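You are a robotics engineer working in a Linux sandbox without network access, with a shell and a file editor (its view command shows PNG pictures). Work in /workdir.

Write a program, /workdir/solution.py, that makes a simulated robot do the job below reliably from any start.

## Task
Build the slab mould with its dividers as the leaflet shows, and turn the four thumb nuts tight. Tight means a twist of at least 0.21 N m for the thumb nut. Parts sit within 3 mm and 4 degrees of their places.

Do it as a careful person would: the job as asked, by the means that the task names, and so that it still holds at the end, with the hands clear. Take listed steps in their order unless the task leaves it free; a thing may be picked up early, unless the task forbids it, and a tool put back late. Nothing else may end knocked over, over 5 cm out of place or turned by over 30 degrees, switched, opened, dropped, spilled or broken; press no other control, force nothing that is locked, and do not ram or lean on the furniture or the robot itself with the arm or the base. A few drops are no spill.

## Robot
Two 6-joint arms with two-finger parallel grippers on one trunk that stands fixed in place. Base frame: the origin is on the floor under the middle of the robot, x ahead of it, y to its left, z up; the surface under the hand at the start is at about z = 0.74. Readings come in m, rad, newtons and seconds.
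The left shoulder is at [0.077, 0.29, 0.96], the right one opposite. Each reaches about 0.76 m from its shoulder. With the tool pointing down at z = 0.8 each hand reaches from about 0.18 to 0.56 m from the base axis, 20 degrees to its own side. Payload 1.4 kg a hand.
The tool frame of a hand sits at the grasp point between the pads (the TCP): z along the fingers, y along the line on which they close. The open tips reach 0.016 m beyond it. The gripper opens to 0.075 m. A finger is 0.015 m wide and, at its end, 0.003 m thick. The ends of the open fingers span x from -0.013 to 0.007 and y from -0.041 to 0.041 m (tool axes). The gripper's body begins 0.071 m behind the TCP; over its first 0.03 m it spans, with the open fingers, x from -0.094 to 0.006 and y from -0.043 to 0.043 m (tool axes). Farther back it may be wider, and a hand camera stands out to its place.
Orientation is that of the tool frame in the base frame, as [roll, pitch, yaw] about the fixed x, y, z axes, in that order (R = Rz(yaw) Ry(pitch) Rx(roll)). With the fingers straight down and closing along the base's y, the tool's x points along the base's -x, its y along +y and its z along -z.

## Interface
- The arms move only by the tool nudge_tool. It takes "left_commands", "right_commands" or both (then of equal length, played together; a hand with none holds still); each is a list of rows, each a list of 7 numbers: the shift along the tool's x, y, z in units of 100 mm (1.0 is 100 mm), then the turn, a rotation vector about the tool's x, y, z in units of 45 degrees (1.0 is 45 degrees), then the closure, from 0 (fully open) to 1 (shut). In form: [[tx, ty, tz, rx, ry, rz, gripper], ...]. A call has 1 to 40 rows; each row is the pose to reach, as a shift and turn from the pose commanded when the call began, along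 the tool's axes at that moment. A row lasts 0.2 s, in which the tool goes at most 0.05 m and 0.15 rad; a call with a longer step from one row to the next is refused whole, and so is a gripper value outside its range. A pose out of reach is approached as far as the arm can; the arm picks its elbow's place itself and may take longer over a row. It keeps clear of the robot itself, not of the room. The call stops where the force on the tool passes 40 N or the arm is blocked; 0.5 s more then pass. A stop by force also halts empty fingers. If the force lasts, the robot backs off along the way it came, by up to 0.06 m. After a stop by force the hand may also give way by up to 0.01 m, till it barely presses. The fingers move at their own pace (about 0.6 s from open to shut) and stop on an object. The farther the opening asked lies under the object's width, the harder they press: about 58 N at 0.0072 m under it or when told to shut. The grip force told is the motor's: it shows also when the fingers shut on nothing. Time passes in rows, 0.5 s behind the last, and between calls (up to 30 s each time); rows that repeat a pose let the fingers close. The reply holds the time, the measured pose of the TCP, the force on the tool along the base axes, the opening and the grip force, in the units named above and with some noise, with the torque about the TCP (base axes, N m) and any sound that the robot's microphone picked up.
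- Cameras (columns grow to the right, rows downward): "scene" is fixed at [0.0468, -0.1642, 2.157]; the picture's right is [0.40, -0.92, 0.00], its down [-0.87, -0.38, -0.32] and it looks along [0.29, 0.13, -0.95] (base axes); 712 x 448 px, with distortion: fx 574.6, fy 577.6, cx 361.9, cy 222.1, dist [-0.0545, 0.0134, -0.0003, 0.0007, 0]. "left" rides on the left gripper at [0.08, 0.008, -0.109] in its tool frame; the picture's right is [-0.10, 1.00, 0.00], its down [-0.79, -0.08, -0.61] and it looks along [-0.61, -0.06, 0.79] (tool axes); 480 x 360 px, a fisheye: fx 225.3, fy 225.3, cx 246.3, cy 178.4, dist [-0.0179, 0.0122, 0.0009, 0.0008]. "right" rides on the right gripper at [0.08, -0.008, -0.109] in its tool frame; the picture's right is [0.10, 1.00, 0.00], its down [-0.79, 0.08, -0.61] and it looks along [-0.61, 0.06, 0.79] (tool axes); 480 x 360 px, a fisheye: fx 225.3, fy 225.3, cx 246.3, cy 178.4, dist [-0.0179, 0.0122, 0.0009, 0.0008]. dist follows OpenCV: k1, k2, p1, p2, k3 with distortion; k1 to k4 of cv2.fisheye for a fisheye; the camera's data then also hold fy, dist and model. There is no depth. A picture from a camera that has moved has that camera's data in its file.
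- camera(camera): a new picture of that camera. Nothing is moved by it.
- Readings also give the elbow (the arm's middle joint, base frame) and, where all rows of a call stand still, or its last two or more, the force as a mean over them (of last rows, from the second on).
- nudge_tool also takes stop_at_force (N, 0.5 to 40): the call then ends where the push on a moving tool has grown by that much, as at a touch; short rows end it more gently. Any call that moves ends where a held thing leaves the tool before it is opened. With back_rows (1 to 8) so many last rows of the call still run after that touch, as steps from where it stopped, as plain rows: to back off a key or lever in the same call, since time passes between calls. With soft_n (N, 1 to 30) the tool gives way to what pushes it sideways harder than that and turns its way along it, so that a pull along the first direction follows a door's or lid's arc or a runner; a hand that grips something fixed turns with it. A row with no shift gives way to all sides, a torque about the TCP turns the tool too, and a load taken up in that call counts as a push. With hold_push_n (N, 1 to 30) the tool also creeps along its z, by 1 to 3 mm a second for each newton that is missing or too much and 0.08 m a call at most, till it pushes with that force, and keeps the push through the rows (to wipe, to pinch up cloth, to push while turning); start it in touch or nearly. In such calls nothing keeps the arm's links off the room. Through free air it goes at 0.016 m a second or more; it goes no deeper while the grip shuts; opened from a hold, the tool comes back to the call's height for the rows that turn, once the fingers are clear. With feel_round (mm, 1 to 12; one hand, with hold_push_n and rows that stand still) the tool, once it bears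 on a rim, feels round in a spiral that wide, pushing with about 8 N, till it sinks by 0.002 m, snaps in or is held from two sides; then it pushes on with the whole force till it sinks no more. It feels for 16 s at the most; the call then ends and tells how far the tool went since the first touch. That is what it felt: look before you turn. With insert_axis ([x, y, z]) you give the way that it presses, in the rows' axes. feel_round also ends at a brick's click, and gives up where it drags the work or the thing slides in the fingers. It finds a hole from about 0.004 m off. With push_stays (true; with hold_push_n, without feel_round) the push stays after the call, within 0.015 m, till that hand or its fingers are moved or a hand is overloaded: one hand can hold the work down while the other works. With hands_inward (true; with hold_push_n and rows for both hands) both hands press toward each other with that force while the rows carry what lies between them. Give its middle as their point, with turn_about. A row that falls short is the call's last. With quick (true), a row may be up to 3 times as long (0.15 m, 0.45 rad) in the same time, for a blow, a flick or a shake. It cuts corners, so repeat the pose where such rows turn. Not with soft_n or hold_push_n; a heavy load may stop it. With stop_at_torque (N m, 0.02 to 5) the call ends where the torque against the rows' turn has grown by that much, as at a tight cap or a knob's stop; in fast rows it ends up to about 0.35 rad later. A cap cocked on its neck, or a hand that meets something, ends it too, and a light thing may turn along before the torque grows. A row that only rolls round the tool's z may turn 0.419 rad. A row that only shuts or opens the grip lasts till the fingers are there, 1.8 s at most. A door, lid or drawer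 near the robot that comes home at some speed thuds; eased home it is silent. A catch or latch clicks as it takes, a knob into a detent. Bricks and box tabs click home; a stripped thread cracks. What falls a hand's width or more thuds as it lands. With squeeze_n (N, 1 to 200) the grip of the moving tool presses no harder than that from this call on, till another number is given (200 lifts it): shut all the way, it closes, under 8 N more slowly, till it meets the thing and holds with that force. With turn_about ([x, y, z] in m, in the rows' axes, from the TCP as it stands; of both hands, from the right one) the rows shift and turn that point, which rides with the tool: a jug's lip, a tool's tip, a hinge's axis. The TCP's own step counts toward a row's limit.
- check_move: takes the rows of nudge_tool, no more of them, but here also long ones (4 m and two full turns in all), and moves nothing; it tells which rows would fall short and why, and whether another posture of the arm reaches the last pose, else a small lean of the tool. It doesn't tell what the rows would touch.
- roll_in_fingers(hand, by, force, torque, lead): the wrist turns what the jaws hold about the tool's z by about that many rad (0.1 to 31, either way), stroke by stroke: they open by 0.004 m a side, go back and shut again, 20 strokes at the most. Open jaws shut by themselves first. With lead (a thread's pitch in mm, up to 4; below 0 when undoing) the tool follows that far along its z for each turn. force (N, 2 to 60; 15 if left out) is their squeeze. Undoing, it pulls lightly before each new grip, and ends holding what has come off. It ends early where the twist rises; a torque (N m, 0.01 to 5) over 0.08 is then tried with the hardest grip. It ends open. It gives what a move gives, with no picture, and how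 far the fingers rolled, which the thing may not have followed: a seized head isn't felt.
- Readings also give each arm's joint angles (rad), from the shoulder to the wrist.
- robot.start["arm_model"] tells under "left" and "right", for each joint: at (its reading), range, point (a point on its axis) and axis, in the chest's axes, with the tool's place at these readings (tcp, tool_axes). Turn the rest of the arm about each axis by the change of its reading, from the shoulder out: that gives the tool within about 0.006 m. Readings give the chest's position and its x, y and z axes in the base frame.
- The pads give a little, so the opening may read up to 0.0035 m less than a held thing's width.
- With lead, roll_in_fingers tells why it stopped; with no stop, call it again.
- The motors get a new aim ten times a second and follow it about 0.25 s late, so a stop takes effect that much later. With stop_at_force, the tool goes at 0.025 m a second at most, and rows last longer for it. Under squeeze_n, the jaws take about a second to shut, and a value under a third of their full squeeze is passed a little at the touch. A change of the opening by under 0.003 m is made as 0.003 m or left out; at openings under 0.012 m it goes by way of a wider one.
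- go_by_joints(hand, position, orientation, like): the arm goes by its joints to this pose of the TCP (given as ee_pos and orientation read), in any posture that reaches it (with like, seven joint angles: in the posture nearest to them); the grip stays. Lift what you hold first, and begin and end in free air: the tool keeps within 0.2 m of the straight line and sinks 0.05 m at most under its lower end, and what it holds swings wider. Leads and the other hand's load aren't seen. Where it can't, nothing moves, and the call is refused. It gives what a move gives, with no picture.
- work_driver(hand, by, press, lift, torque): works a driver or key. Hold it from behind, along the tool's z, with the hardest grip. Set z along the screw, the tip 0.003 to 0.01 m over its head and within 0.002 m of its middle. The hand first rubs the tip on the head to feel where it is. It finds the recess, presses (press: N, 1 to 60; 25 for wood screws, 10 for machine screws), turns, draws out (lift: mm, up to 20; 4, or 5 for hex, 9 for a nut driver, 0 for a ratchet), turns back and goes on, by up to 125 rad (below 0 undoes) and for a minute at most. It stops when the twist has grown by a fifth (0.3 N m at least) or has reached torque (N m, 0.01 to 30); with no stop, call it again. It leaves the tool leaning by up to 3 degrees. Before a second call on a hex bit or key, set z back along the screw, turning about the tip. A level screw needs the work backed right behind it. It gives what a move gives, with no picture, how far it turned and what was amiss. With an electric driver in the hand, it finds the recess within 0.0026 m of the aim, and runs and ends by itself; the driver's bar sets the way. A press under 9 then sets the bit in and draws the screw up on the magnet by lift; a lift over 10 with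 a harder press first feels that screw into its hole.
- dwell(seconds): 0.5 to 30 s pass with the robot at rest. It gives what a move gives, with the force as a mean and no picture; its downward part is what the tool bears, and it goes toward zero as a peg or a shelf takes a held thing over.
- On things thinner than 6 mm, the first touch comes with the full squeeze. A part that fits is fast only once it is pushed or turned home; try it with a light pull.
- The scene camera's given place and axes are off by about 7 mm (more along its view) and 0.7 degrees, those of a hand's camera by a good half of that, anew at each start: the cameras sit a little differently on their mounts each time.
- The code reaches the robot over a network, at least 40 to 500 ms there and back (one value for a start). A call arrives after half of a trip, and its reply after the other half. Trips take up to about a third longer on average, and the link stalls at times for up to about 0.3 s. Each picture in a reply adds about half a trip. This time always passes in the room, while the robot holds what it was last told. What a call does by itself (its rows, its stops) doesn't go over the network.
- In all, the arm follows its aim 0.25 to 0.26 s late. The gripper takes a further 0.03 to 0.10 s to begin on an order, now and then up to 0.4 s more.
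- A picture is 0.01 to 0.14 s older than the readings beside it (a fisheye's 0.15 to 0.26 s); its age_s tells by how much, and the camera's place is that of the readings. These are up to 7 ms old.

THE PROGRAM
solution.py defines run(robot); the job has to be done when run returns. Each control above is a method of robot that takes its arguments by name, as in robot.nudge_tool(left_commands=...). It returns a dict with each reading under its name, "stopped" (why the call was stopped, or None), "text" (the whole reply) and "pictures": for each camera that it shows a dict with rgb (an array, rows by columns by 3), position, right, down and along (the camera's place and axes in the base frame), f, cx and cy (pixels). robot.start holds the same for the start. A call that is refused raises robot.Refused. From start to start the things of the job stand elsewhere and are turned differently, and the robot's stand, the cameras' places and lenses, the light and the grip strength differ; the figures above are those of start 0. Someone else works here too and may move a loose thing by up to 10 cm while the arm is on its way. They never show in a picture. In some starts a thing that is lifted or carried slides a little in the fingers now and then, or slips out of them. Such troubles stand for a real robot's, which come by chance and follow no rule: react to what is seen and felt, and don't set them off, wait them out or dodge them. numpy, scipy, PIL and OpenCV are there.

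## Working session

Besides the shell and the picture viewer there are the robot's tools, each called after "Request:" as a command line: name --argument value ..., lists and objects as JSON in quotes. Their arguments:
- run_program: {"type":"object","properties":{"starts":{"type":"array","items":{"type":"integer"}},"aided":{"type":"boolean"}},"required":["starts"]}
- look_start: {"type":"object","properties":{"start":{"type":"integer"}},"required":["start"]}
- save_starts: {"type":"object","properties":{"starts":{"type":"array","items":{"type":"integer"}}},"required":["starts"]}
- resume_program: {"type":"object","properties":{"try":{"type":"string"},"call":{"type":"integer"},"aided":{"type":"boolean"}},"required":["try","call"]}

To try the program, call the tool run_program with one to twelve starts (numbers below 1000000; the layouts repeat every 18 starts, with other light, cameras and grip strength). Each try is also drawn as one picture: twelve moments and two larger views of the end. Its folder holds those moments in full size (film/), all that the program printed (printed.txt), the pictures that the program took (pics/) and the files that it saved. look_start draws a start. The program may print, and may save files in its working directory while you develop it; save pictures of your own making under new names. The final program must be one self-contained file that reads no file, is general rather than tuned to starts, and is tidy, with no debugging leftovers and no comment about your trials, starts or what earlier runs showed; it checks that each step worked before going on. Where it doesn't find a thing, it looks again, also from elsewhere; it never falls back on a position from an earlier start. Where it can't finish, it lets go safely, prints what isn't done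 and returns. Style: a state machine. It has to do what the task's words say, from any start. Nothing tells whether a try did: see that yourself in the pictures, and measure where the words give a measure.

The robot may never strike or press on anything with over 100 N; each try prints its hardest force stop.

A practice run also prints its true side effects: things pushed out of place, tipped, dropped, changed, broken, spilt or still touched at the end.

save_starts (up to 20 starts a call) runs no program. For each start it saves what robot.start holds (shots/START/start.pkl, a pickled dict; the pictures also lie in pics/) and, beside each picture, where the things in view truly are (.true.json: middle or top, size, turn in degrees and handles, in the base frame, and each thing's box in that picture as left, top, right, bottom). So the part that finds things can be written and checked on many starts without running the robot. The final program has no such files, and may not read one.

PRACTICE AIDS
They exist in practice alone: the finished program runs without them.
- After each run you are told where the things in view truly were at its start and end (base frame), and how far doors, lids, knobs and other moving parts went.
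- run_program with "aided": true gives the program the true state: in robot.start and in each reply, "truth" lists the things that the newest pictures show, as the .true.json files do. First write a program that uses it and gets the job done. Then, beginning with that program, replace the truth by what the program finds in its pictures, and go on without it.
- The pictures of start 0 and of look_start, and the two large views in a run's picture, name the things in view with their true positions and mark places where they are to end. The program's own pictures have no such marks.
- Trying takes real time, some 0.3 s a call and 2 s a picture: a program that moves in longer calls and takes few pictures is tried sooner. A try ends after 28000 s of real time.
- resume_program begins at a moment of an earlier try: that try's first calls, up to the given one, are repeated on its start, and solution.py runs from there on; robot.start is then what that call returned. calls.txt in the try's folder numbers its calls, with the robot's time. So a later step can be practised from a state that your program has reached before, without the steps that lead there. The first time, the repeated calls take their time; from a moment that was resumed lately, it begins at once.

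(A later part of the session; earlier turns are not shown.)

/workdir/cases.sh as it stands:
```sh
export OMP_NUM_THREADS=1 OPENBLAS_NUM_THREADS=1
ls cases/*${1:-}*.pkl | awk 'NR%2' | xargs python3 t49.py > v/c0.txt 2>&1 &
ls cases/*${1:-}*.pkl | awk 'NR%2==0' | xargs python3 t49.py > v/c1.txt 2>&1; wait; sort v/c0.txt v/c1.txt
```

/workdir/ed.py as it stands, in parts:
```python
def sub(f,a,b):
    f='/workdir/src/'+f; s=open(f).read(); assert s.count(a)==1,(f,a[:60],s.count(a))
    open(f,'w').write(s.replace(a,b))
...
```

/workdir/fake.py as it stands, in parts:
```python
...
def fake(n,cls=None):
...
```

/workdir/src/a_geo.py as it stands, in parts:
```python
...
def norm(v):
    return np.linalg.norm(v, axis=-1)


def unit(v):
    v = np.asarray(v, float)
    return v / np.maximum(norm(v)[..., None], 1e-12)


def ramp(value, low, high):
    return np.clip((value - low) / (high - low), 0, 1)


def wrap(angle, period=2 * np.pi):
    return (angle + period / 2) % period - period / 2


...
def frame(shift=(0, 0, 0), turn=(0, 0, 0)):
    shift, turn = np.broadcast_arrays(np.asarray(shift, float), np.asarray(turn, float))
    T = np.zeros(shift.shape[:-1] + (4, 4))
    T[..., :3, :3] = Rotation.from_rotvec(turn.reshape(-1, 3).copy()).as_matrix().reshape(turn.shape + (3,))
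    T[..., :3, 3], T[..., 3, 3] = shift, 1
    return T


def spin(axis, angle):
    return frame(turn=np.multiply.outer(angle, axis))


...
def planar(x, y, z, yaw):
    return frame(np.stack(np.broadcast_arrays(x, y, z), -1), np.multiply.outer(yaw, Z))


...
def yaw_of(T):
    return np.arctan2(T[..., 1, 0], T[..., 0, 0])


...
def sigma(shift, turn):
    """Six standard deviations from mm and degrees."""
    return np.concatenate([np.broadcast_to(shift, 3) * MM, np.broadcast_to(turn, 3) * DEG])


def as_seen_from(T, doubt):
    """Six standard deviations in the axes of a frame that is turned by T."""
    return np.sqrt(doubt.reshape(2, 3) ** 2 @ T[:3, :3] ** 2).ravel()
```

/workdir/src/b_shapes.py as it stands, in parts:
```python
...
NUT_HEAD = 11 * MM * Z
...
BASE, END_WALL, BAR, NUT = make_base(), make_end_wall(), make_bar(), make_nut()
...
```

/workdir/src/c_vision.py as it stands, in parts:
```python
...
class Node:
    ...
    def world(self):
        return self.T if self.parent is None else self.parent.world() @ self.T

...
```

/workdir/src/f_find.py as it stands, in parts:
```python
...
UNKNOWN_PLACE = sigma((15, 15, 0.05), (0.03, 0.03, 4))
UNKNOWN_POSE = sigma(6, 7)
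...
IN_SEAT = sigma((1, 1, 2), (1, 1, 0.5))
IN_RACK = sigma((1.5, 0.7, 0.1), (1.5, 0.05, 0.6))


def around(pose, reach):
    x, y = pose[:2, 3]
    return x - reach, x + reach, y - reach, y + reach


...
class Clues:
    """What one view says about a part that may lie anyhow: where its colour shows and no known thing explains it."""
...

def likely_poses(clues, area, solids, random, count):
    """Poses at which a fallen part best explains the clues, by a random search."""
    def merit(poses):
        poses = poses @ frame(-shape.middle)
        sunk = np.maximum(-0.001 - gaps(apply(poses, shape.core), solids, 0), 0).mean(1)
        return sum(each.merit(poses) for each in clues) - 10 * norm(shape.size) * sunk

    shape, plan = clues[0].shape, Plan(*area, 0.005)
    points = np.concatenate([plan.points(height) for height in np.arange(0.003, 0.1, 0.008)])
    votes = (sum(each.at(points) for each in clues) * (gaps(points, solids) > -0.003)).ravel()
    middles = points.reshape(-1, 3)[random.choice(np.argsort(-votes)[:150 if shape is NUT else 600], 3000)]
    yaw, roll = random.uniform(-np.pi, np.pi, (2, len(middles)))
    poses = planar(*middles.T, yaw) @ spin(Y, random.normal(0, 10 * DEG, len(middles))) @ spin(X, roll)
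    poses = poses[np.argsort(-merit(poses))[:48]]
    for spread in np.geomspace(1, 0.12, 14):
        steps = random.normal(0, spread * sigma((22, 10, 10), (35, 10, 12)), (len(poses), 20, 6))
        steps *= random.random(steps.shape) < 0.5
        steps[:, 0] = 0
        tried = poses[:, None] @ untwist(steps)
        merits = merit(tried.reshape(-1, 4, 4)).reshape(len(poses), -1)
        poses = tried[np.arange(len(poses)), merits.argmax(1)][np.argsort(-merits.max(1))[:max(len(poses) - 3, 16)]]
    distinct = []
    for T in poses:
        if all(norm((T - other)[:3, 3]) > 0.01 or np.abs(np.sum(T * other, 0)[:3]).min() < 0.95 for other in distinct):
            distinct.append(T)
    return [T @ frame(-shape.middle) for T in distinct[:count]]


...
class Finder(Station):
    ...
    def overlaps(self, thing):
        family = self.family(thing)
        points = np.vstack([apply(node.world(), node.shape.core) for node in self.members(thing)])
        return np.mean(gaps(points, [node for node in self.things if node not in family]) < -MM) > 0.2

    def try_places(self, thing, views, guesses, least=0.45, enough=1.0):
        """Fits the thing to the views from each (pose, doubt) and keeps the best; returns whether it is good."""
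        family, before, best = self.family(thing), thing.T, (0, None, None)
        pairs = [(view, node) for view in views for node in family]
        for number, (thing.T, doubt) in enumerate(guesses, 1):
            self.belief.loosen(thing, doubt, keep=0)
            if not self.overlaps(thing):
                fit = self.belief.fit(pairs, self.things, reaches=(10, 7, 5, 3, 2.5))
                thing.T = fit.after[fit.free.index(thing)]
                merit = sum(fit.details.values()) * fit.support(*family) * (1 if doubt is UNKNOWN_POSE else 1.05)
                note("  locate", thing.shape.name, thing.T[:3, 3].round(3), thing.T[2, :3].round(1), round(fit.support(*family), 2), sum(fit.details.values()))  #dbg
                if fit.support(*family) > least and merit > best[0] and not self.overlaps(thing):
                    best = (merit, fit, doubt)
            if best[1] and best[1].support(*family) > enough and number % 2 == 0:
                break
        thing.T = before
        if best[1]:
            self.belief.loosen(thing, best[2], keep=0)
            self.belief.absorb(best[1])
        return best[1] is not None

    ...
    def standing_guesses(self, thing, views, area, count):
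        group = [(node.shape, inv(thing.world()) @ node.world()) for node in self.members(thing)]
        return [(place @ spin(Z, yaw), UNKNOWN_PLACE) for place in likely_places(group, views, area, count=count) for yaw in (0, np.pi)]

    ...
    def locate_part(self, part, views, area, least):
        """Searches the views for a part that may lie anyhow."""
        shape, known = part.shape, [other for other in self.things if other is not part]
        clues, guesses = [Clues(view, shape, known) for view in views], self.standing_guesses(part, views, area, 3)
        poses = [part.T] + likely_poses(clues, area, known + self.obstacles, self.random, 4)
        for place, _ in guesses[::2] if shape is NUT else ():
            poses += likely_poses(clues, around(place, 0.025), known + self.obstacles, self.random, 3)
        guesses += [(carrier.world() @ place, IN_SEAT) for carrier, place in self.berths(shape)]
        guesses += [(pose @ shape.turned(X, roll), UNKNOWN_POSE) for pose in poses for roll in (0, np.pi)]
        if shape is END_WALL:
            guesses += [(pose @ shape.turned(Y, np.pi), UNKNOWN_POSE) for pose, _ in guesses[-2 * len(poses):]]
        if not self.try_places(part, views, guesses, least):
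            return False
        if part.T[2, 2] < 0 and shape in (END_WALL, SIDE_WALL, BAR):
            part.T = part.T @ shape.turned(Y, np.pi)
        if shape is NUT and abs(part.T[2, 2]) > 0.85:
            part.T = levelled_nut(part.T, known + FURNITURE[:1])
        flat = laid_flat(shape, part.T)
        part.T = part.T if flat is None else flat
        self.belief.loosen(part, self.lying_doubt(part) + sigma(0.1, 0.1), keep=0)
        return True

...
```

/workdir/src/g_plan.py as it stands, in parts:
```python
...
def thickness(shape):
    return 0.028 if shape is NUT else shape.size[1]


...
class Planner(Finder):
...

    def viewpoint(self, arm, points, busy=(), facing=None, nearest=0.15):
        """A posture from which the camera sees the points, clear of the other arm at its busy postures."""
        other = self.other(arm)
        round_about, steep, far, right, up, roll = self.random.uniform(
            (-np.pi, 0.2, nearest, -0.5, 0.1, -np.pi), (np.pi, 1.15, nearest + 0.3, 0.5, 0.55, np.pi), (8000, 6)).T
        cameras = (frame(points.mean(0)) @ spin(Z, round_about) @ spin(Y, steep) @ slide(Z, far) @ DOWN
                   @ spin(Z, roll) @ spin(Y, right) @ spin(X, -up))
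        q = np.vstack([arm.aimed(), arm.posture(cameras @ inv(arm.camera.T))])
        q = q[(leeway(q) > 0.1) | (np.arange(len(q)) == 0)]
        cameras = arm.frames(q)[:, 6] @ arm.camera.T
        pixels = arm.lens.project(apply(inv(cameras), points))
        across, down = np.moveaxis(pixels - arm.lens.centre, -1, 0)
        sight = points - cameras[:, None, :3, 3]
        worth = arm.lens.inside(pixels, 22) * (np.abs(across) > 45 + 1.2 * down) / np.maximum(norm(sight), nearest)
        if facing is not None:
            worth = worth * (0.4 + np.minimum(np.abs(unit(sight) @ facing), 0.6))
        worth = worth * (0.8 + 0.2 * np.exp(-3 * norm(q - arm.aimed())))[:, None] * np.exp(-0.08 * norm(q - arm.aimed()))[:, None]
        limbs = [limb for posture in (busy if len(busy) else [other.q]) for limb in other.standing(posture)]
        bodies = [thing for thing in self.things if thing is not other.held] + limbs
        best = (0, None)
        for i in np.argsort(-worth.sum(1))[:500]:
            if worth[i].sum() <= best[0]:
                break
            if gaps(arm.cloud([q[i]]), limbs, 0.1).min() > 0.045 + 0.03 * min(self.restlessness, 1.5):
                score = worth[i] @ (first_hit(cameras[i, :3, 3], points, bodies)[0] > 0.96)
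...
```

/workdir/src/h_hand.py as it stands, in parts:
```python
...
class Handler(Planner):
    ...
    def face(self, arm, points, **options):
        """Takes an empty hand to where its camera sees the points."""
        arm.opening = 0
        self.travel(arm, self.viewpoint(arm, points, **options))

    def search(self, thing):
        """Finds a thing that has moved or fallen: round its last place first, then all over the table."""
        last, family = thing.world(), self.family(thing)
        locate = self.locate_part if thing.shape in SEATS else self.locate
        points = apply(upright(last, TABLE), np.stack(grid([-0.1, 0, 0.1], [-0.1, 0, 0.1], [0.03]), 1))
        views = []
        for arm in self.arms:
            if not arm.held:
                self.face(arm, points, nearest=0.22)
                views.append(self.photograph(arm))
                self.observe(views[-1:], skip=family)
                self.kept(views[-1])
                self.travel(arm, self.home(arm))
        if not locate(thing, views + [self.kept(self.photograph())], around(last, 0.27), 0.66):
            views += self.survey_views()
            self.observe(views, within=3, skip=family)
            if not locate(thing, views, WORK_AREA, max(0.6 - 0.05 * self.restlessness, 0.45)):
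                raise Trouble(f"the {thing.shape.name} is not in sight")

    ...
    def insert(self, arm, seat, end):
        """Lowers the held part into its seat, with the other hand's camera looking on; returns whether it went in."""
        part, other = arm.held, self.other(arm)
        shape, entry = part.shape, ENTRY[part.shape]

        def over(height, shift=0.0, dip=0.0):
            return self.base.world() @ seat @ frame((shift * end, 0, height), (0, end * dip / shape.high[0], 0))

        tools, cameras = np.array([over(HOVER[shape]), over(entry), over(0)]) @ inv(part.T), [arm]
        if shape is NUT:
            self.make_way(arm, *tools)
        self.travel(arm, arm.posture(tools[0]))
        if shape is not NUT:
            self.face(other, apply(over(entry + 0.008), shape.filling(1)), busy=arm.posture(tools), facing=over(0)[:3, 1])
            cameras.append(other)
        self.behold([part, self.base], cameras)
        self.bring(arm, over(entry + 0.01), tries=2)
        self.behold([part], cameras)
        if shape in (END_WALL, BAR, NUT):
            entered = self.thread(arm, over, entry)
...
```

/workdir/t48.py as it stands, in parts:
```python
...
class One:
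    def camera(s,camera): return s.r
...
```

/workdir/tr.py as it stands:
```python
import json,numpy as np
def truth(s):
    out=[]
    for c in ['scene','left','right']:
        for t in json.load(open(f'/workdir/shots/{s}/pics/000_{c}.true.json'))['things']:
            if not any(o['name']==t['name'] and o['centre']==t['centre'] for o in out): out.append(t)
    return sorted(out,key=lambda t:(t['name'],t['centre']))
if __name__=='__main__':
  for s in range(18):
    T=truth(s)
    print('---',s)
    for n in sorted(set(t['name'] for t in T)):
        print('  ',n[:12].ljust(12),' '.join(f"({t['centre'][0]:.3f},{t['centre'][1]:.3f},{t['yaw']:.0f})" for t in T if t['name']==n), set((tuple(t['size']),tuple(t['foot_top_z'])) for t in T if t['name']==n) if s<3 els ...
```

```bash
cd /workdir; export OMP_NUM_THREADS=1 OPENBLAS_NUM_THREADS=1; grep -n "def as_seen_from" -A6 src/*.py; grep -n "def make_nut" -A12 src/b_shapes.py; grep -n "NUT_HEAD =" src/*.py; python3 - <<'E'
from ed import *
sub('f_find.py','''        for place, _ in guesses[::2] if shape is NUT else ():
            poses += likely_poses(clues, around(place, 0.025), known + self.obstacles, self.random, 3)
''','''        if shape is NUT:
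            guesses += [(T, as_seen_from(T, UNKNOWN_PLACE)) for place, _ in guesses[::2] for T in place @ NUT_ON_RIM]
''')
sub('f_find.py','''        clues, guesses = [Clues(view, shape, known) for view in views], self.standing_guesses(part, views, area, 3)
        poses = [part.T] + likely_poses(clues, area, known + self.obstacles, self.random, 4)
''','''        poses = [part.T] + likely_poses([Clues(view, shape, known) for view in views], area, known + self.obstacles, self.random)
        guesses = self.standing_guesses(part, views, area, 3)
''')
sub('f_find.py','def likely_poses(clues, area, solids, random, count):','def likely_poses(clues, area, solids, random, count=4):')
sub('f_find.py','''            if not self.overlaps(thing):
                fit =''','''            if doubt is UNKNOWN_POSE or not self.overlaps(thing):
                fit =''')
sub('f_find.py','''IN_RACK = sigma((1.5, 0.7, 0.1), (1.5, 0.05, 0.6))
''','''IN_RACK = sigma((1.5, 0.7, 0.1), (1.5, 0.05, 0.6))
NUT_ON_RIM = planar(0, 0, NUT.high[0], np.arange(8) * np.pi / 4) @ spin(Y, np.pi / 2) @ frame(-NUT_HEAD)
''')
E
python3 -c "
from dev import *
print(NUT.low,NUT.high,NUT_HEAD)"; time bash cases.sh > v/cases_after.txt;  grep -E "False|BAD|028_start1(47|51).*nut" v/cases_after.txt | cut -c1-170
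```

```text
src/a_geo.py:111:def as_seen_from(T, doubt):
src/a_geo.py-112-    """Six standard deviations in the axes of a frame that is turned by T."""
src/a_geo.py-113-    return np.sqrt(doubt.reshape(2, 3) ** 2 @ T[:3, :3] ** 2).ravel()
137:def make_nut():
138-    shape = Shape("thumb nut", "black", [(-a, a, -b, b, 0, NUT_HEIGHT) for a, b in ((12.5, 5), (5, 12.5), (9.5, 9.5))])
139-    shape.prism(circle(14.2, n=28), X, Y, Z, 6, NUT_HEIGHT)
140-    return shape
141-
142-
143-def make_rack(x, y):
144-    shape = Shape("rack", "brown", [(-x, x, -y, y, 0, 6), (-x, 16 - x, -y, y, 6, 18), (x - 16, x, -y, y, 6, 18)])
145-    outline = [(-x, 0), (x, 0), (x, 18), (x - 16, 18), (x - 16, 6), (16 - x, 6), (16 - x, 18), (-x, 18)]
146-    shape.prism(outline, X, Z, Y, -y, y)
147-    return shape
148-
149-
src/b_shapes.py:7:NUT_HEAD = 11 * MM * Z
[-0.0125 -0.0125  0.    ] [0.0125 0.0125 0.016 ] [0.    0.    0.011]
017_start2_745 side wall False 3s sup 0.60/238  base
018_start26_31 thumb nut True 2s sup 0.91/88 BAD err [-27. 233.   0.] yaw 0 tilt 0 (true z 0.748 tilt 0) 
023_start116_26 thumb nut True 2s sup 1.00/83 BAD err [ 16. 147.   0.] yaw 0 tilt 0 (true z 0.748 tilt 0) 
028_start144_217 side wall True 3s sup 0.95/280 BAD err [-4. -8.  4.] yaw -1 tilt -10 (true z 0.76 tilt 90) 
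028_start147_591 thumb nut False 2s sup 0.42/9  
028_start147_614 thumb nut False 2s sup 0.47/19  
028_start147_637 thumb nut False 2s sup 0.00/14  
028_start147_660 thumb nut False 2s sup 0.22/18  
028_start147_683 thumb nut False 2s sup 0.25/12  
028_start147_80 end wall True 5s sup 0.94/421 BAD err [0. 6. 1.] yaw 0 tilt -180 (true z 0.762 tilt 180) 
028_start151_309 thumb nut True 2s sup 0.92/64 ok  err [5. 5. 0.] yaw 0 tilt 0 (true z 0.748 tilt 0) 
028_start151_514 thumb nut True 2s sup 0.98/43 ok  err [7. 5. 0.] yaw 0 tilt 0 (true z 0.748 tilt 0) 
028_start151_625 thumb nut True 3s sup 0.74/39 ok  err [ 7.  6. -1.] yaw 0 tilt -0 (true z 0.754 tilt 90) 
028_start151_648 thumb nut True 3s sup 0.68/47  
028_start151_671 thumb nut False 2s sup 0.00/55  
028_start151_694 thumb nut True 2s sup 0.68/40  
028_start151_717 thumb nut True 2s sup 0.64/36 ok  err [ 9. 11. -1.] yaw 0 tilt -0 (true z 0.754 tilt 90) 
028_start151_748 thumb nut True 3s sup 0.70/30 ok  err [ 6.  8. -1.] yaw 0 tilt -0 (true z 0.754 tilt 90) 
real	2m14.795s
user	4m10.468s
sys	0m3.941s
```

```bash
cd /workdir; python3 - <<'E'
from ed import *
sub('b_shapes.py','NUT_HEAD = 11 * MM * Z\n','NUT_HEAD, NUT_WIDTH = 11 * MM * Z, 28 * MM\n')
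sub('f_find.py','planar(0, 0, NUT.high[0], np','planar(0, 0, NUT_WIDTH / 2, np')
sub('g_plan.py','return 0.028 if shape is NUT else','return NUT_WIDTH if shape is NUT else')
sub('g_plan.py','def viewpoint(self, arm, points, busy=(), facing=None, nearest=0.15):','def viewpoint(self, arm, points, busy=(), facing=None, nearest=0.15, unlike=()):')
sub('g_plan.py','''        """A posture from which the camera sees the points, clear of the other arm at its busy postures."""''','''        """A posture from which the camera sees the points, clear of the other arm at its busy postures and unlike other views."""''')
sub('g_plan.py','''        worth = worth * (0.8 + 0.2''','''        for view in unlike:
            worth = worth * (0.3 + ramp(norm(unit(sight) - unit(points - view.camera.world()[:3, 3])), 0, 0.7))
        worth = worth * (0.8 + 0.2''')
sub('h_hand.py','self.face(arm, points, nearest=0.22)','self.face(arm, points, nearest=0.22, unlike=views)')
E
sed -n 845,880p runs/028_start144/log.txt | grep -v "candidate\|locate" | cut -c1-200; python3 ft.py 028_start144 645
```

```text
[625]     miss [-0.5 -0.9 -0.1] [0.6 1.  0.1] [  1.   3.   4. -12.   2.  -3.]
[626] gripped [16.8]
[628] fit 2.1 base:0.06/77 side :0.50/14 long :0.54/48 long :0.62/73 short:0.78/45 end w:0.77/73 end w:0.08/7 clamp:0.88/93
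[628]   poor [('base', 1.0)]
[628] fit 2.2 side :0.50/14 long :0.54/48 long :0.60/73 end w:0.77/73 end w:0.08/7 clamp:0.88/93
[628] == carry t 1239.8
[628] == fit t 1239.8
[629] viewpoint left 2.04 [-0.22  0.26  2.03  0.05 -1.07 -0.59]
[632] fit 2.8 base:0.68/148 side :0.00/2 short:0.79/56 clamp:0.84/210 thumb:0.25/6 thumb:0.25/11
[632]     miss [ 0.9 -2.3 10.8] [ 1.8  2.4 11.1] [ 1.  2. -2. -3.  1. -4.]
[633]     miss [-0.9 -0.1  1.7] [1.  0.1 2. ] [ -1.   7.   1. -13.   2.  -5.]
[636] fit 2.4 base:0.68/145 long :0.73/155 rack:0.78/27 short:0.75/91 clamp:0.91/212 thumb:0.42/9 thumb:0.25/11
[636]     miss [-0.4 -0.3  7. ] [0.5 0.3 7.7] [ -0.   3.   2. -14.   2.  -5.]
[637]     miss [-0.1 -0.1  0.8] [0.6 0.2 1.2] [  0.   8.  -2. -10.   2.  -0.]
[638] threaded -0.5 [ 0.4  1.4 -0.5  0.3  0.1  0.2] [ 2.7  1.  -1.1] [0.1, -1.2, 1.4]
[640] lowered -0.1 [-0.4  0.8 -0.1  0.3  0.1  0. ] [ 1.1 -0.3 -2.1] [-1.5, -1.0, 5.3]
[643] == check t 1268.3
[645] fit 4.1 base:0.72/144 thumb:0.74/38 thumb:0.25/11 thumb:0.33/8
[645] checked clamp bar True [ 0.9  1.2  1.7 -0.5  0.6  0.2]
[645] TROUBLE check the clamp bar is not seen in its seat 
[645] == recover t 1268.3
[649] == choose t 1282.9
[649] == find t 1282.9
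[649] viewpoint left 2.16 [-0.72  0.47  1.23  1.26 -0.11 -0.82]
[651] fit 2.9 side :0.07/30 long :0.70/118 long :0.76/96 short:0.60/25 short:0.46/61 end w:0.71/99
[651]   poor [('side wall', 1.0)]
[651] fit 2.9 long :0.70/118 long :0.76/96 short:0.60/25 short:0.46/61 end w:0.71/99
[652] viewpoint right 2.28 [0.65 0.11 1.65 0.93 0.35 0.71]
[654] fit 1.0 side :0.00/1 long :0.65/77 long :0.61/94 end w:0.77/93 thumb:0.78/18
```

View /workdir/v/a.png

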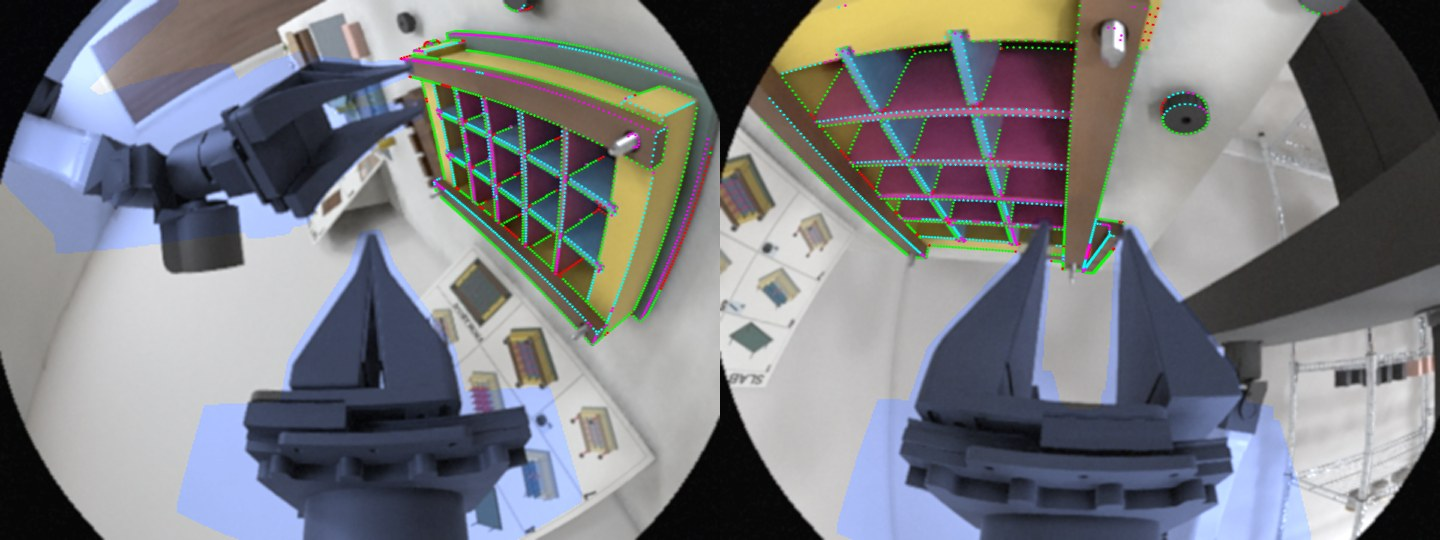

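```bash
cd /workdir; cat t15.py; cat lay.py; cat dry.sh; cat fake.py | head -60
```

```text
# offline dry run of the planner on true layouts
from fake import *
LOG[0]=open('/dev/null','w')
def dry(n):
    st=fake(n,Job); st.first_places={t:t.world() for t in st.things}
    c=np.vstack([apply(t.world(),t.shape.filling(1)) for t in st.things])[:,:2]; st.patch=c.min(0),c.max(0)
    x,y=max((t.T[0,3],t.T[1,3]) for t in st.things if t.shape is BAR)
    st.obstacles=FURNITURE+[Node(frame((x+0.028,y,TABLE),(0,12*DEG,0)),shape=Shape('leaflet',boxes=[(0,99,-225,225,0,330)]))]
    ox,oy=np.round(st.base.T[:2,3]/0.05)*0.05-[0.45,0]
    for cx,cy,a,b,h in ((326,-465,72,44,28),(454,-467,100,72,28),(558,-469,45,20,70)):
        st.obstacles.append(Node(planar(cx*MM+ox,cy*MM+oy,TABLE,0),shape=Shape('clutter',boxes=[(-a/2-5,a/2+5,-b/2-5,b/2+5,0,h)])))
    rng=np.random.default_rng(n+int(os.environ.get('SEED',0)))
    nut=st.add(NUT); far=float(os.environ.get('FAR',0)); sp=st.spots(nut,0.01); sp=sp[(sp[:,0,3]>x-0.1 if far else sp[:,0,3]<0.45)&(sp[:,0,3]<x+0.02)&(sp[:,2,3]<0.745)]; nut.T=sp[rng.integers(len(sp))] if n!=4 or 'SEED' in os.environ else planar(0.675,-0.06,TABLE,0); out0=f'nut@{nut.T[:2,3].round(2)}'
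    for a in st.arms:
        a.errors[1]=rng.normal(0,1.7*DEG,6); a.errors[0]=rng.normal(0,sigma(2,0.3)); a.q=st.home(a); a.aim=forward(a.root,a.q)[6]; a.T=a.frames(a.q)[6]
    st.to_arrange=[st.base]+[t for t in st.things if t.shape in RACK_LOADS]
    out=[out0]; ims=[paint(canvas(),sorted(st.things,key=lambda t:t.world()[2,3]))]; slow=0
    def drag(thing,grasps,goal):
        out.append(f'drag {thing.shape.name} {((goal-thing.T)[:2,3]/MM).round()} {wrap(yaw_of(goal)-yaw_of(thing.T))/DEG:.0f} c{max(g.cost for g in grasps):.0f}'); thing.T=goal
    st.drag=drag; state='choose'
    try:
      for k in range(140):
        t0=time.time()
        if state in('choose','arrange','plan'):
            if state=='plan' and not st.loose(st.due()): out.append('(no more '+st.due().name+')'); break
            state=getattr(st,state)()
            if not st.to_arrange and len(ims)==1: ims.append(paint(canvas(),sorted(st.things,key=lambda t:t.world()[2,3])))
        elif state=='pick':
            g=st.grasp; lean=norm(twist(inv(g.hold)@g.reach)[3:])/DEG
            direct=st.spot is None and abs(g.place[2,3]-g.thing.world()[2,3]-0.06)>1e-4
            if not direct or g.cost>3.5: out.append(f"{'stage ' if st.spot is not None else '' if direct else 'HANDOVER '}{g.thing.shape.name[:5]} {g.cost:.1f}"+(f' lean{lean:.0f}' if lean>1 else ''))
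            if st.spot is None and not direct: g=g._replace(place=st.seat_poses(g.thing.shape)[0])
            g.thing.parent,g.thing.T=(None,g.place) if st.spot is not None else (st.base,inv(st.base.world())@g.place); state='choose'; st.spot=None
        elif state=='fetch':
            b=st.part; a,sw,o=st.goal; out.append(f'hook {b.shape.name[:5]} {a.hand[0]} {wrap(yaw_of(o)-yaw_of(b.T))/DEG:.0f} p{180-tilt_of(sw[0])/DEG:.0f}'); b.T=o; out[-1]+=f' @{o[:2,3].round(3)}'; ims.append(paint(canvas(),sorted(st.things,key=lambda t:t.world()[2,3]))); st.goal=None; state='choose'
        elif state=='screw':
            nut=st.slack_nuts()[0]; a,s=st.choose_strokes(nut); st.twists[nut]=1
            out.append(f'{len(s)*5}/{180-tilt_of(s[0])/DEG:.0f}'); state='choose'
        else: break
        slow=max(slow,time.time()-t0)
    except Trouble as e: out.append(f'TROUBLE {e}')
    print(n,f'[{slow:.0f}s]',state,' | '.join(out),flush=True); cv2.imwrite(f'v/dry{n}.png',mont(ims,3))
for n in map(int,sys.argv[1:]): dry(n)
from dev import *
from tr import truth
COL={'green':(60,140,40),'yellow':(0,200,230),'blue':(220,120,0),'pink':(160,100,255),'brown':(30,70,130),'black':(0,0,0),'':(200,200,200)}
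def px(p,S=480): return np.stack([(0.55-p[...,1])*S,(0.88-p[...,0])*S],-1)
def canvas(S=480):
    im=np.full((int(0.86*S),int(1.1*S),3),255,'u1')
    for s in (1,-1):
        c=tuple(px(np.array([0.06,0.3*s]),S).astype(int).tolist())
        for r in (0.49,0.6): cv2.circle(im,c,int(r*S),(200,200,200),1,cv2.LINE_AA)
        cv2.circle(im,c,3,(0,0,0),-1)
    for x in np.arange(0.2,0.85,0.1): cv2.putText(im,f'{x:.1f}',tuple(px(np.array([x,0.55]),S).astype(int).tolist()),0,0.3,(120,120,120))
    return im
def paint(im,things,S=480):
    for t in things:
        for b in t.shape.boxes:
            c=np.array([[b[i,0],b[j,1],0] for i,j in ((0,0),(1,0),(1,1),(0,1))])
            cv2.fillConvexPoly(im,np.round(px(apply(t.world(),c),S)*8).astype(np.int32),(0,0,0) if t.shape is BASE and b[1,2]>0.05 else (190,200,215) if t.shape.name=='rack' else COL[t.shape.colour],cv2.LINE_AA,3)
    return im
NAMES={'slab mould base':BASE,'grooved end wall':END_WALL,'side wall':SIDE_WALL,'long divider':LONG_DIVIDER,'short divider':SHORT_DIVIDER,'clamp bar':BAR,'thumb nut':NUT}
def true_things(s): return [Node(planar(t['centre'][0],t['centre'][1],t['foot_top_z'][0],t['yaw']*DEG),None,NAMES[t['name']]) for t in truth(s)]
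if __name__=='__main__':
    ims=[]
    for s in range(18):
        im=paint(canvas(),true_things(s)); cv2.putText(im,str(s),(250,390),0,0.8,(0,0,200),2); ims.append(im)
    mont(ims[:9],3,'v/a.png'); mont(ims[9:],3,'v/b.png')
export OMP_NUM_THREADS=1 OPENBLAS_NUM_THREADS=1; (python3 t15.py 0 1 2 3 4 5 6 7 8 > v/d0.txt 2>&1 & python3 t15.py 9 10 11 12 13 14 15 16 17 > v/d1.txt 2>&1; wait); tail -n 12 v/d0.txt v/d1.txt
from dev import *
from lay import true_things,canvas,paint,px
class FakeRobot:
    def __init__(s,n): s.start=pickle.load(open(f'/workdir/shots/{n}/start.pkl','rb'))
def fake(n,cls=None):
    st=(cls or Handler)(FakeRobot(n)); th=true_things(n)
    st.base=[t for t in th if t.shape is BASE][0]
    for rack,loads in RACK_LOADS.items():
        parts=[t for t in th if t.shape in [s for s,_ in loads]]
        c=np.mean([t.T[:3,3] for t in parts],0); yaw=yaw_of(parts[0].T)
        if len(parts)<4: print('rack incomplete',n)
        r=Node(planar(c[0],c[1],TABLE,yaw),None,rack); th.append(r)
        for t in parts: t.attach(r)
    st.things=th
    for a in st.arms: a.q=st.home(a); a.aim=forward(a.root,a.q)[6]; a.T=a.frames(a.q)[6]
    return st
```

```bash
cd /workdir; export OMP_NUM_THREADS=1 OPENBLAS_NUM_THREADS=1; python3 lay.py; python3 - <<'E'
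from fake import *
for n in range(18):
    st=fake(n); b=st.base.T
    x,y=max((t.T[0,3],t.T[1,3]) for t in st.things if t.shape is BAR)
    o=np.round(b[:2,3]/0.05)*0.05
    def d(t): return f"({(t.T[0,3]-o[0])*1e3:4.0f},{(t.T[1,3]-o[1])*1e3:4.0f},{wrap(yaw_of(t.T))/DEG:4.0f})"
    print(f'{n:2d}',o,'B',d(st.base),'R',*[d(t) for t in st.things if t.shape in RACK_LOADS],'E',*[d(t) for t in st.things if t.shape is END_WALL],'bar',*[d(t) for t in st.things if t.shape is BAR],'N',*[d(t)[:10] for t in st.things if t.shape is NUT])
E
```

```text
 0 [ 0.45 -0.  ] B (   7,  -2, -90) R (  50,-276, -69) (-104, 236,  -7) E (  72, 196, 170) ( 120, 300,-179) bar ( 141,  -7, -89) ( 178,   0, -90) N (-202,-136 (-171, -25 (-146,-233
 1 [ 0.55 -0.1 ] B (  -8,  -8, -89) R ( -14,-300, -94) ( -85, 241,   7) E (  97, 199, 151) ( 226, 293,-170) bar ( 129,  -3, -96) ( 178,   0, -90) N (-196, 320 (-150,  54 (-139, -14
 2 [0.5 0. ] B (  -5,   0, -90) R (  80,-292,-122) (-125, 257,  -5) E (  48, 250, -90) ( 183, 295,  12) bar ( 121,  78,  93) ( 174, -13, -91) N (-145, -95 ( -75,-290 (  -7, 228
 3 [ 0.5 -0.1] B (   0,  -4, -91) R (   1,-288, -65) (-121, 240,   3) E (  97, 234, -99) ( 158, 255,  83) bar ( 130, -25, -94) ( 178,   0, -90) N (-176,-112 (-176,  29 (  38, 297
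 4 [ 0.5  -0.05] B (   8,  -9, -91) R ( -29,-303, -69) ( -30, 260,  -1) E (  85, 237, -94) ( 276, 287, 177) bar ( 169,-285, -64) ( 228,   0, -90) N (-140,  80 (-132,-149 (-131, -41
 5 [0.55 0.1 ] B (  -7,   5, -84) R (  23,-283, -92) ( -86, 252,  14) E (  49, 252,-106) ( 166, 245, -89) bar ( 139, -39, -93) ( 178,   0, -90) N (-176,  17 (-166,-174 (-152,-232
 6 [ 0.45 -0.05] B (   4,  15, -89) R ( -81,-296, -83) ( -95, 240,   0) E ( -68, 349,  -1) ( 102, 259,-176) bar ( 134, -19, -87) ( 178,   0, -90) N (-192, -94 (-154, -33 (-135,-129
 7 [0.5  0.05] B ( -10,  -3, -92) R (   9,-299,-100) ( -73, 244, -21) E (  54, 253, -90) ( 131, 261, -77) bar ( 130,  22, -84) ( 178,   0, -90) N (-165,-190 (-164, -19 (-161, -90
 8 [ 0.55 -0.1 ] B (   1, -14, -87) R ( -31,-298, -95) (-117, 246,   2) E (  32, 227, -64) ( 242, 301,  17) bar ( 136, -19, -93) ( 178,   0, -90) N (-168,-230 (-158,  26 (-137,-147
 9 [ 0.5  -0.05] B (  -2,  -9, -96) R (  41,-289,-115) ( -70, 240, -20) E (  50, 246, -87) ( 120, 254, -87) bar ( 130,   0, -90) ( 178,   0, -90) N (-176, -50 (-159,  -5 (-149,  57
10 [ 0.5  -0.05] B ( -14,   4, -87) R (  -5,-256, -86) (-104, 251,   1) E (   9, 251, -97) ( 208, 265, 173) bar ( 138,  -3, -90) ( 178,   0, -90) N (-177, -74 (-155, -10 ( 171,-165
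11 [0.4 0.1] B (  17, -12, -92) R ( -13,-299, -91) ( -29, 244,  -3) E ( 125, 250,  69) ( 201, 252,  94) bar ( 156, -11, -92) ( 205,  10, -92) N (-132, 272 (-130, 105 (-122,-196
12 [ 0.5 -0.1] B (   7, -14, -90) R ( -17,-277, -91) ( -76, 256,   0) E (  56, 237, -83) ( 153, 236,-100) bar ( 139,  -4, -89) ( 178,   0, -90) N (-167, -40 (-154,-103 (-135,  25
13 [ 0.45 -0.  ] B (   3,  -7, -88) R ( -32,-299, -87) (-107, 224,  -5) E (  48, 250, -90) ( 126, 245, -81) bar ( 132,  -6, -87) ( 178,   0, -90) N (-177,  -8 (-154,-224 (   2, 318
14 [ 0.5  -0.05] B (  -5,   0, -90) R (  56,-283, -70) ( -93, 246,  -2) E (  54, 238, -88) ( 125, 255, -93) bar ( 132,  -2, -89) ( 178,   0, -90) N (-148,  45 (-145, 132 ( -76,-306
15 [ 0.55 -0.1 ] B (  -5,   0, -90) R (  -7,-304, -92) ( -72, 250, -10) E (  81, 247, -92) ( 130, 228, -88) bar ( 120, -17, -88) ( 178,   0, -90) N (-154,-147 (-138, 103 (-126,-204
16 [ 0.5 -0.1] B (   8, -14, -90) R (  56,-291, -78) (-109, 233,   4) E (  41, 229,-105) ( 141, 253,-101) bar ( 139, -15, -89) ( 178,   0, -90) N (-164,-222 (-140,-167 (-129, -93
17 [ 0.55 -0.05] B (   3,   7, -88) R (  18,-280, -74) (-100, 262,   3) E (  28, 245, -94) ( 140, 237, -89) bar ( 130,   0, -90) ( 167, -60,  91) N (-176,-183 (-170, -58 (-133, 101
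```

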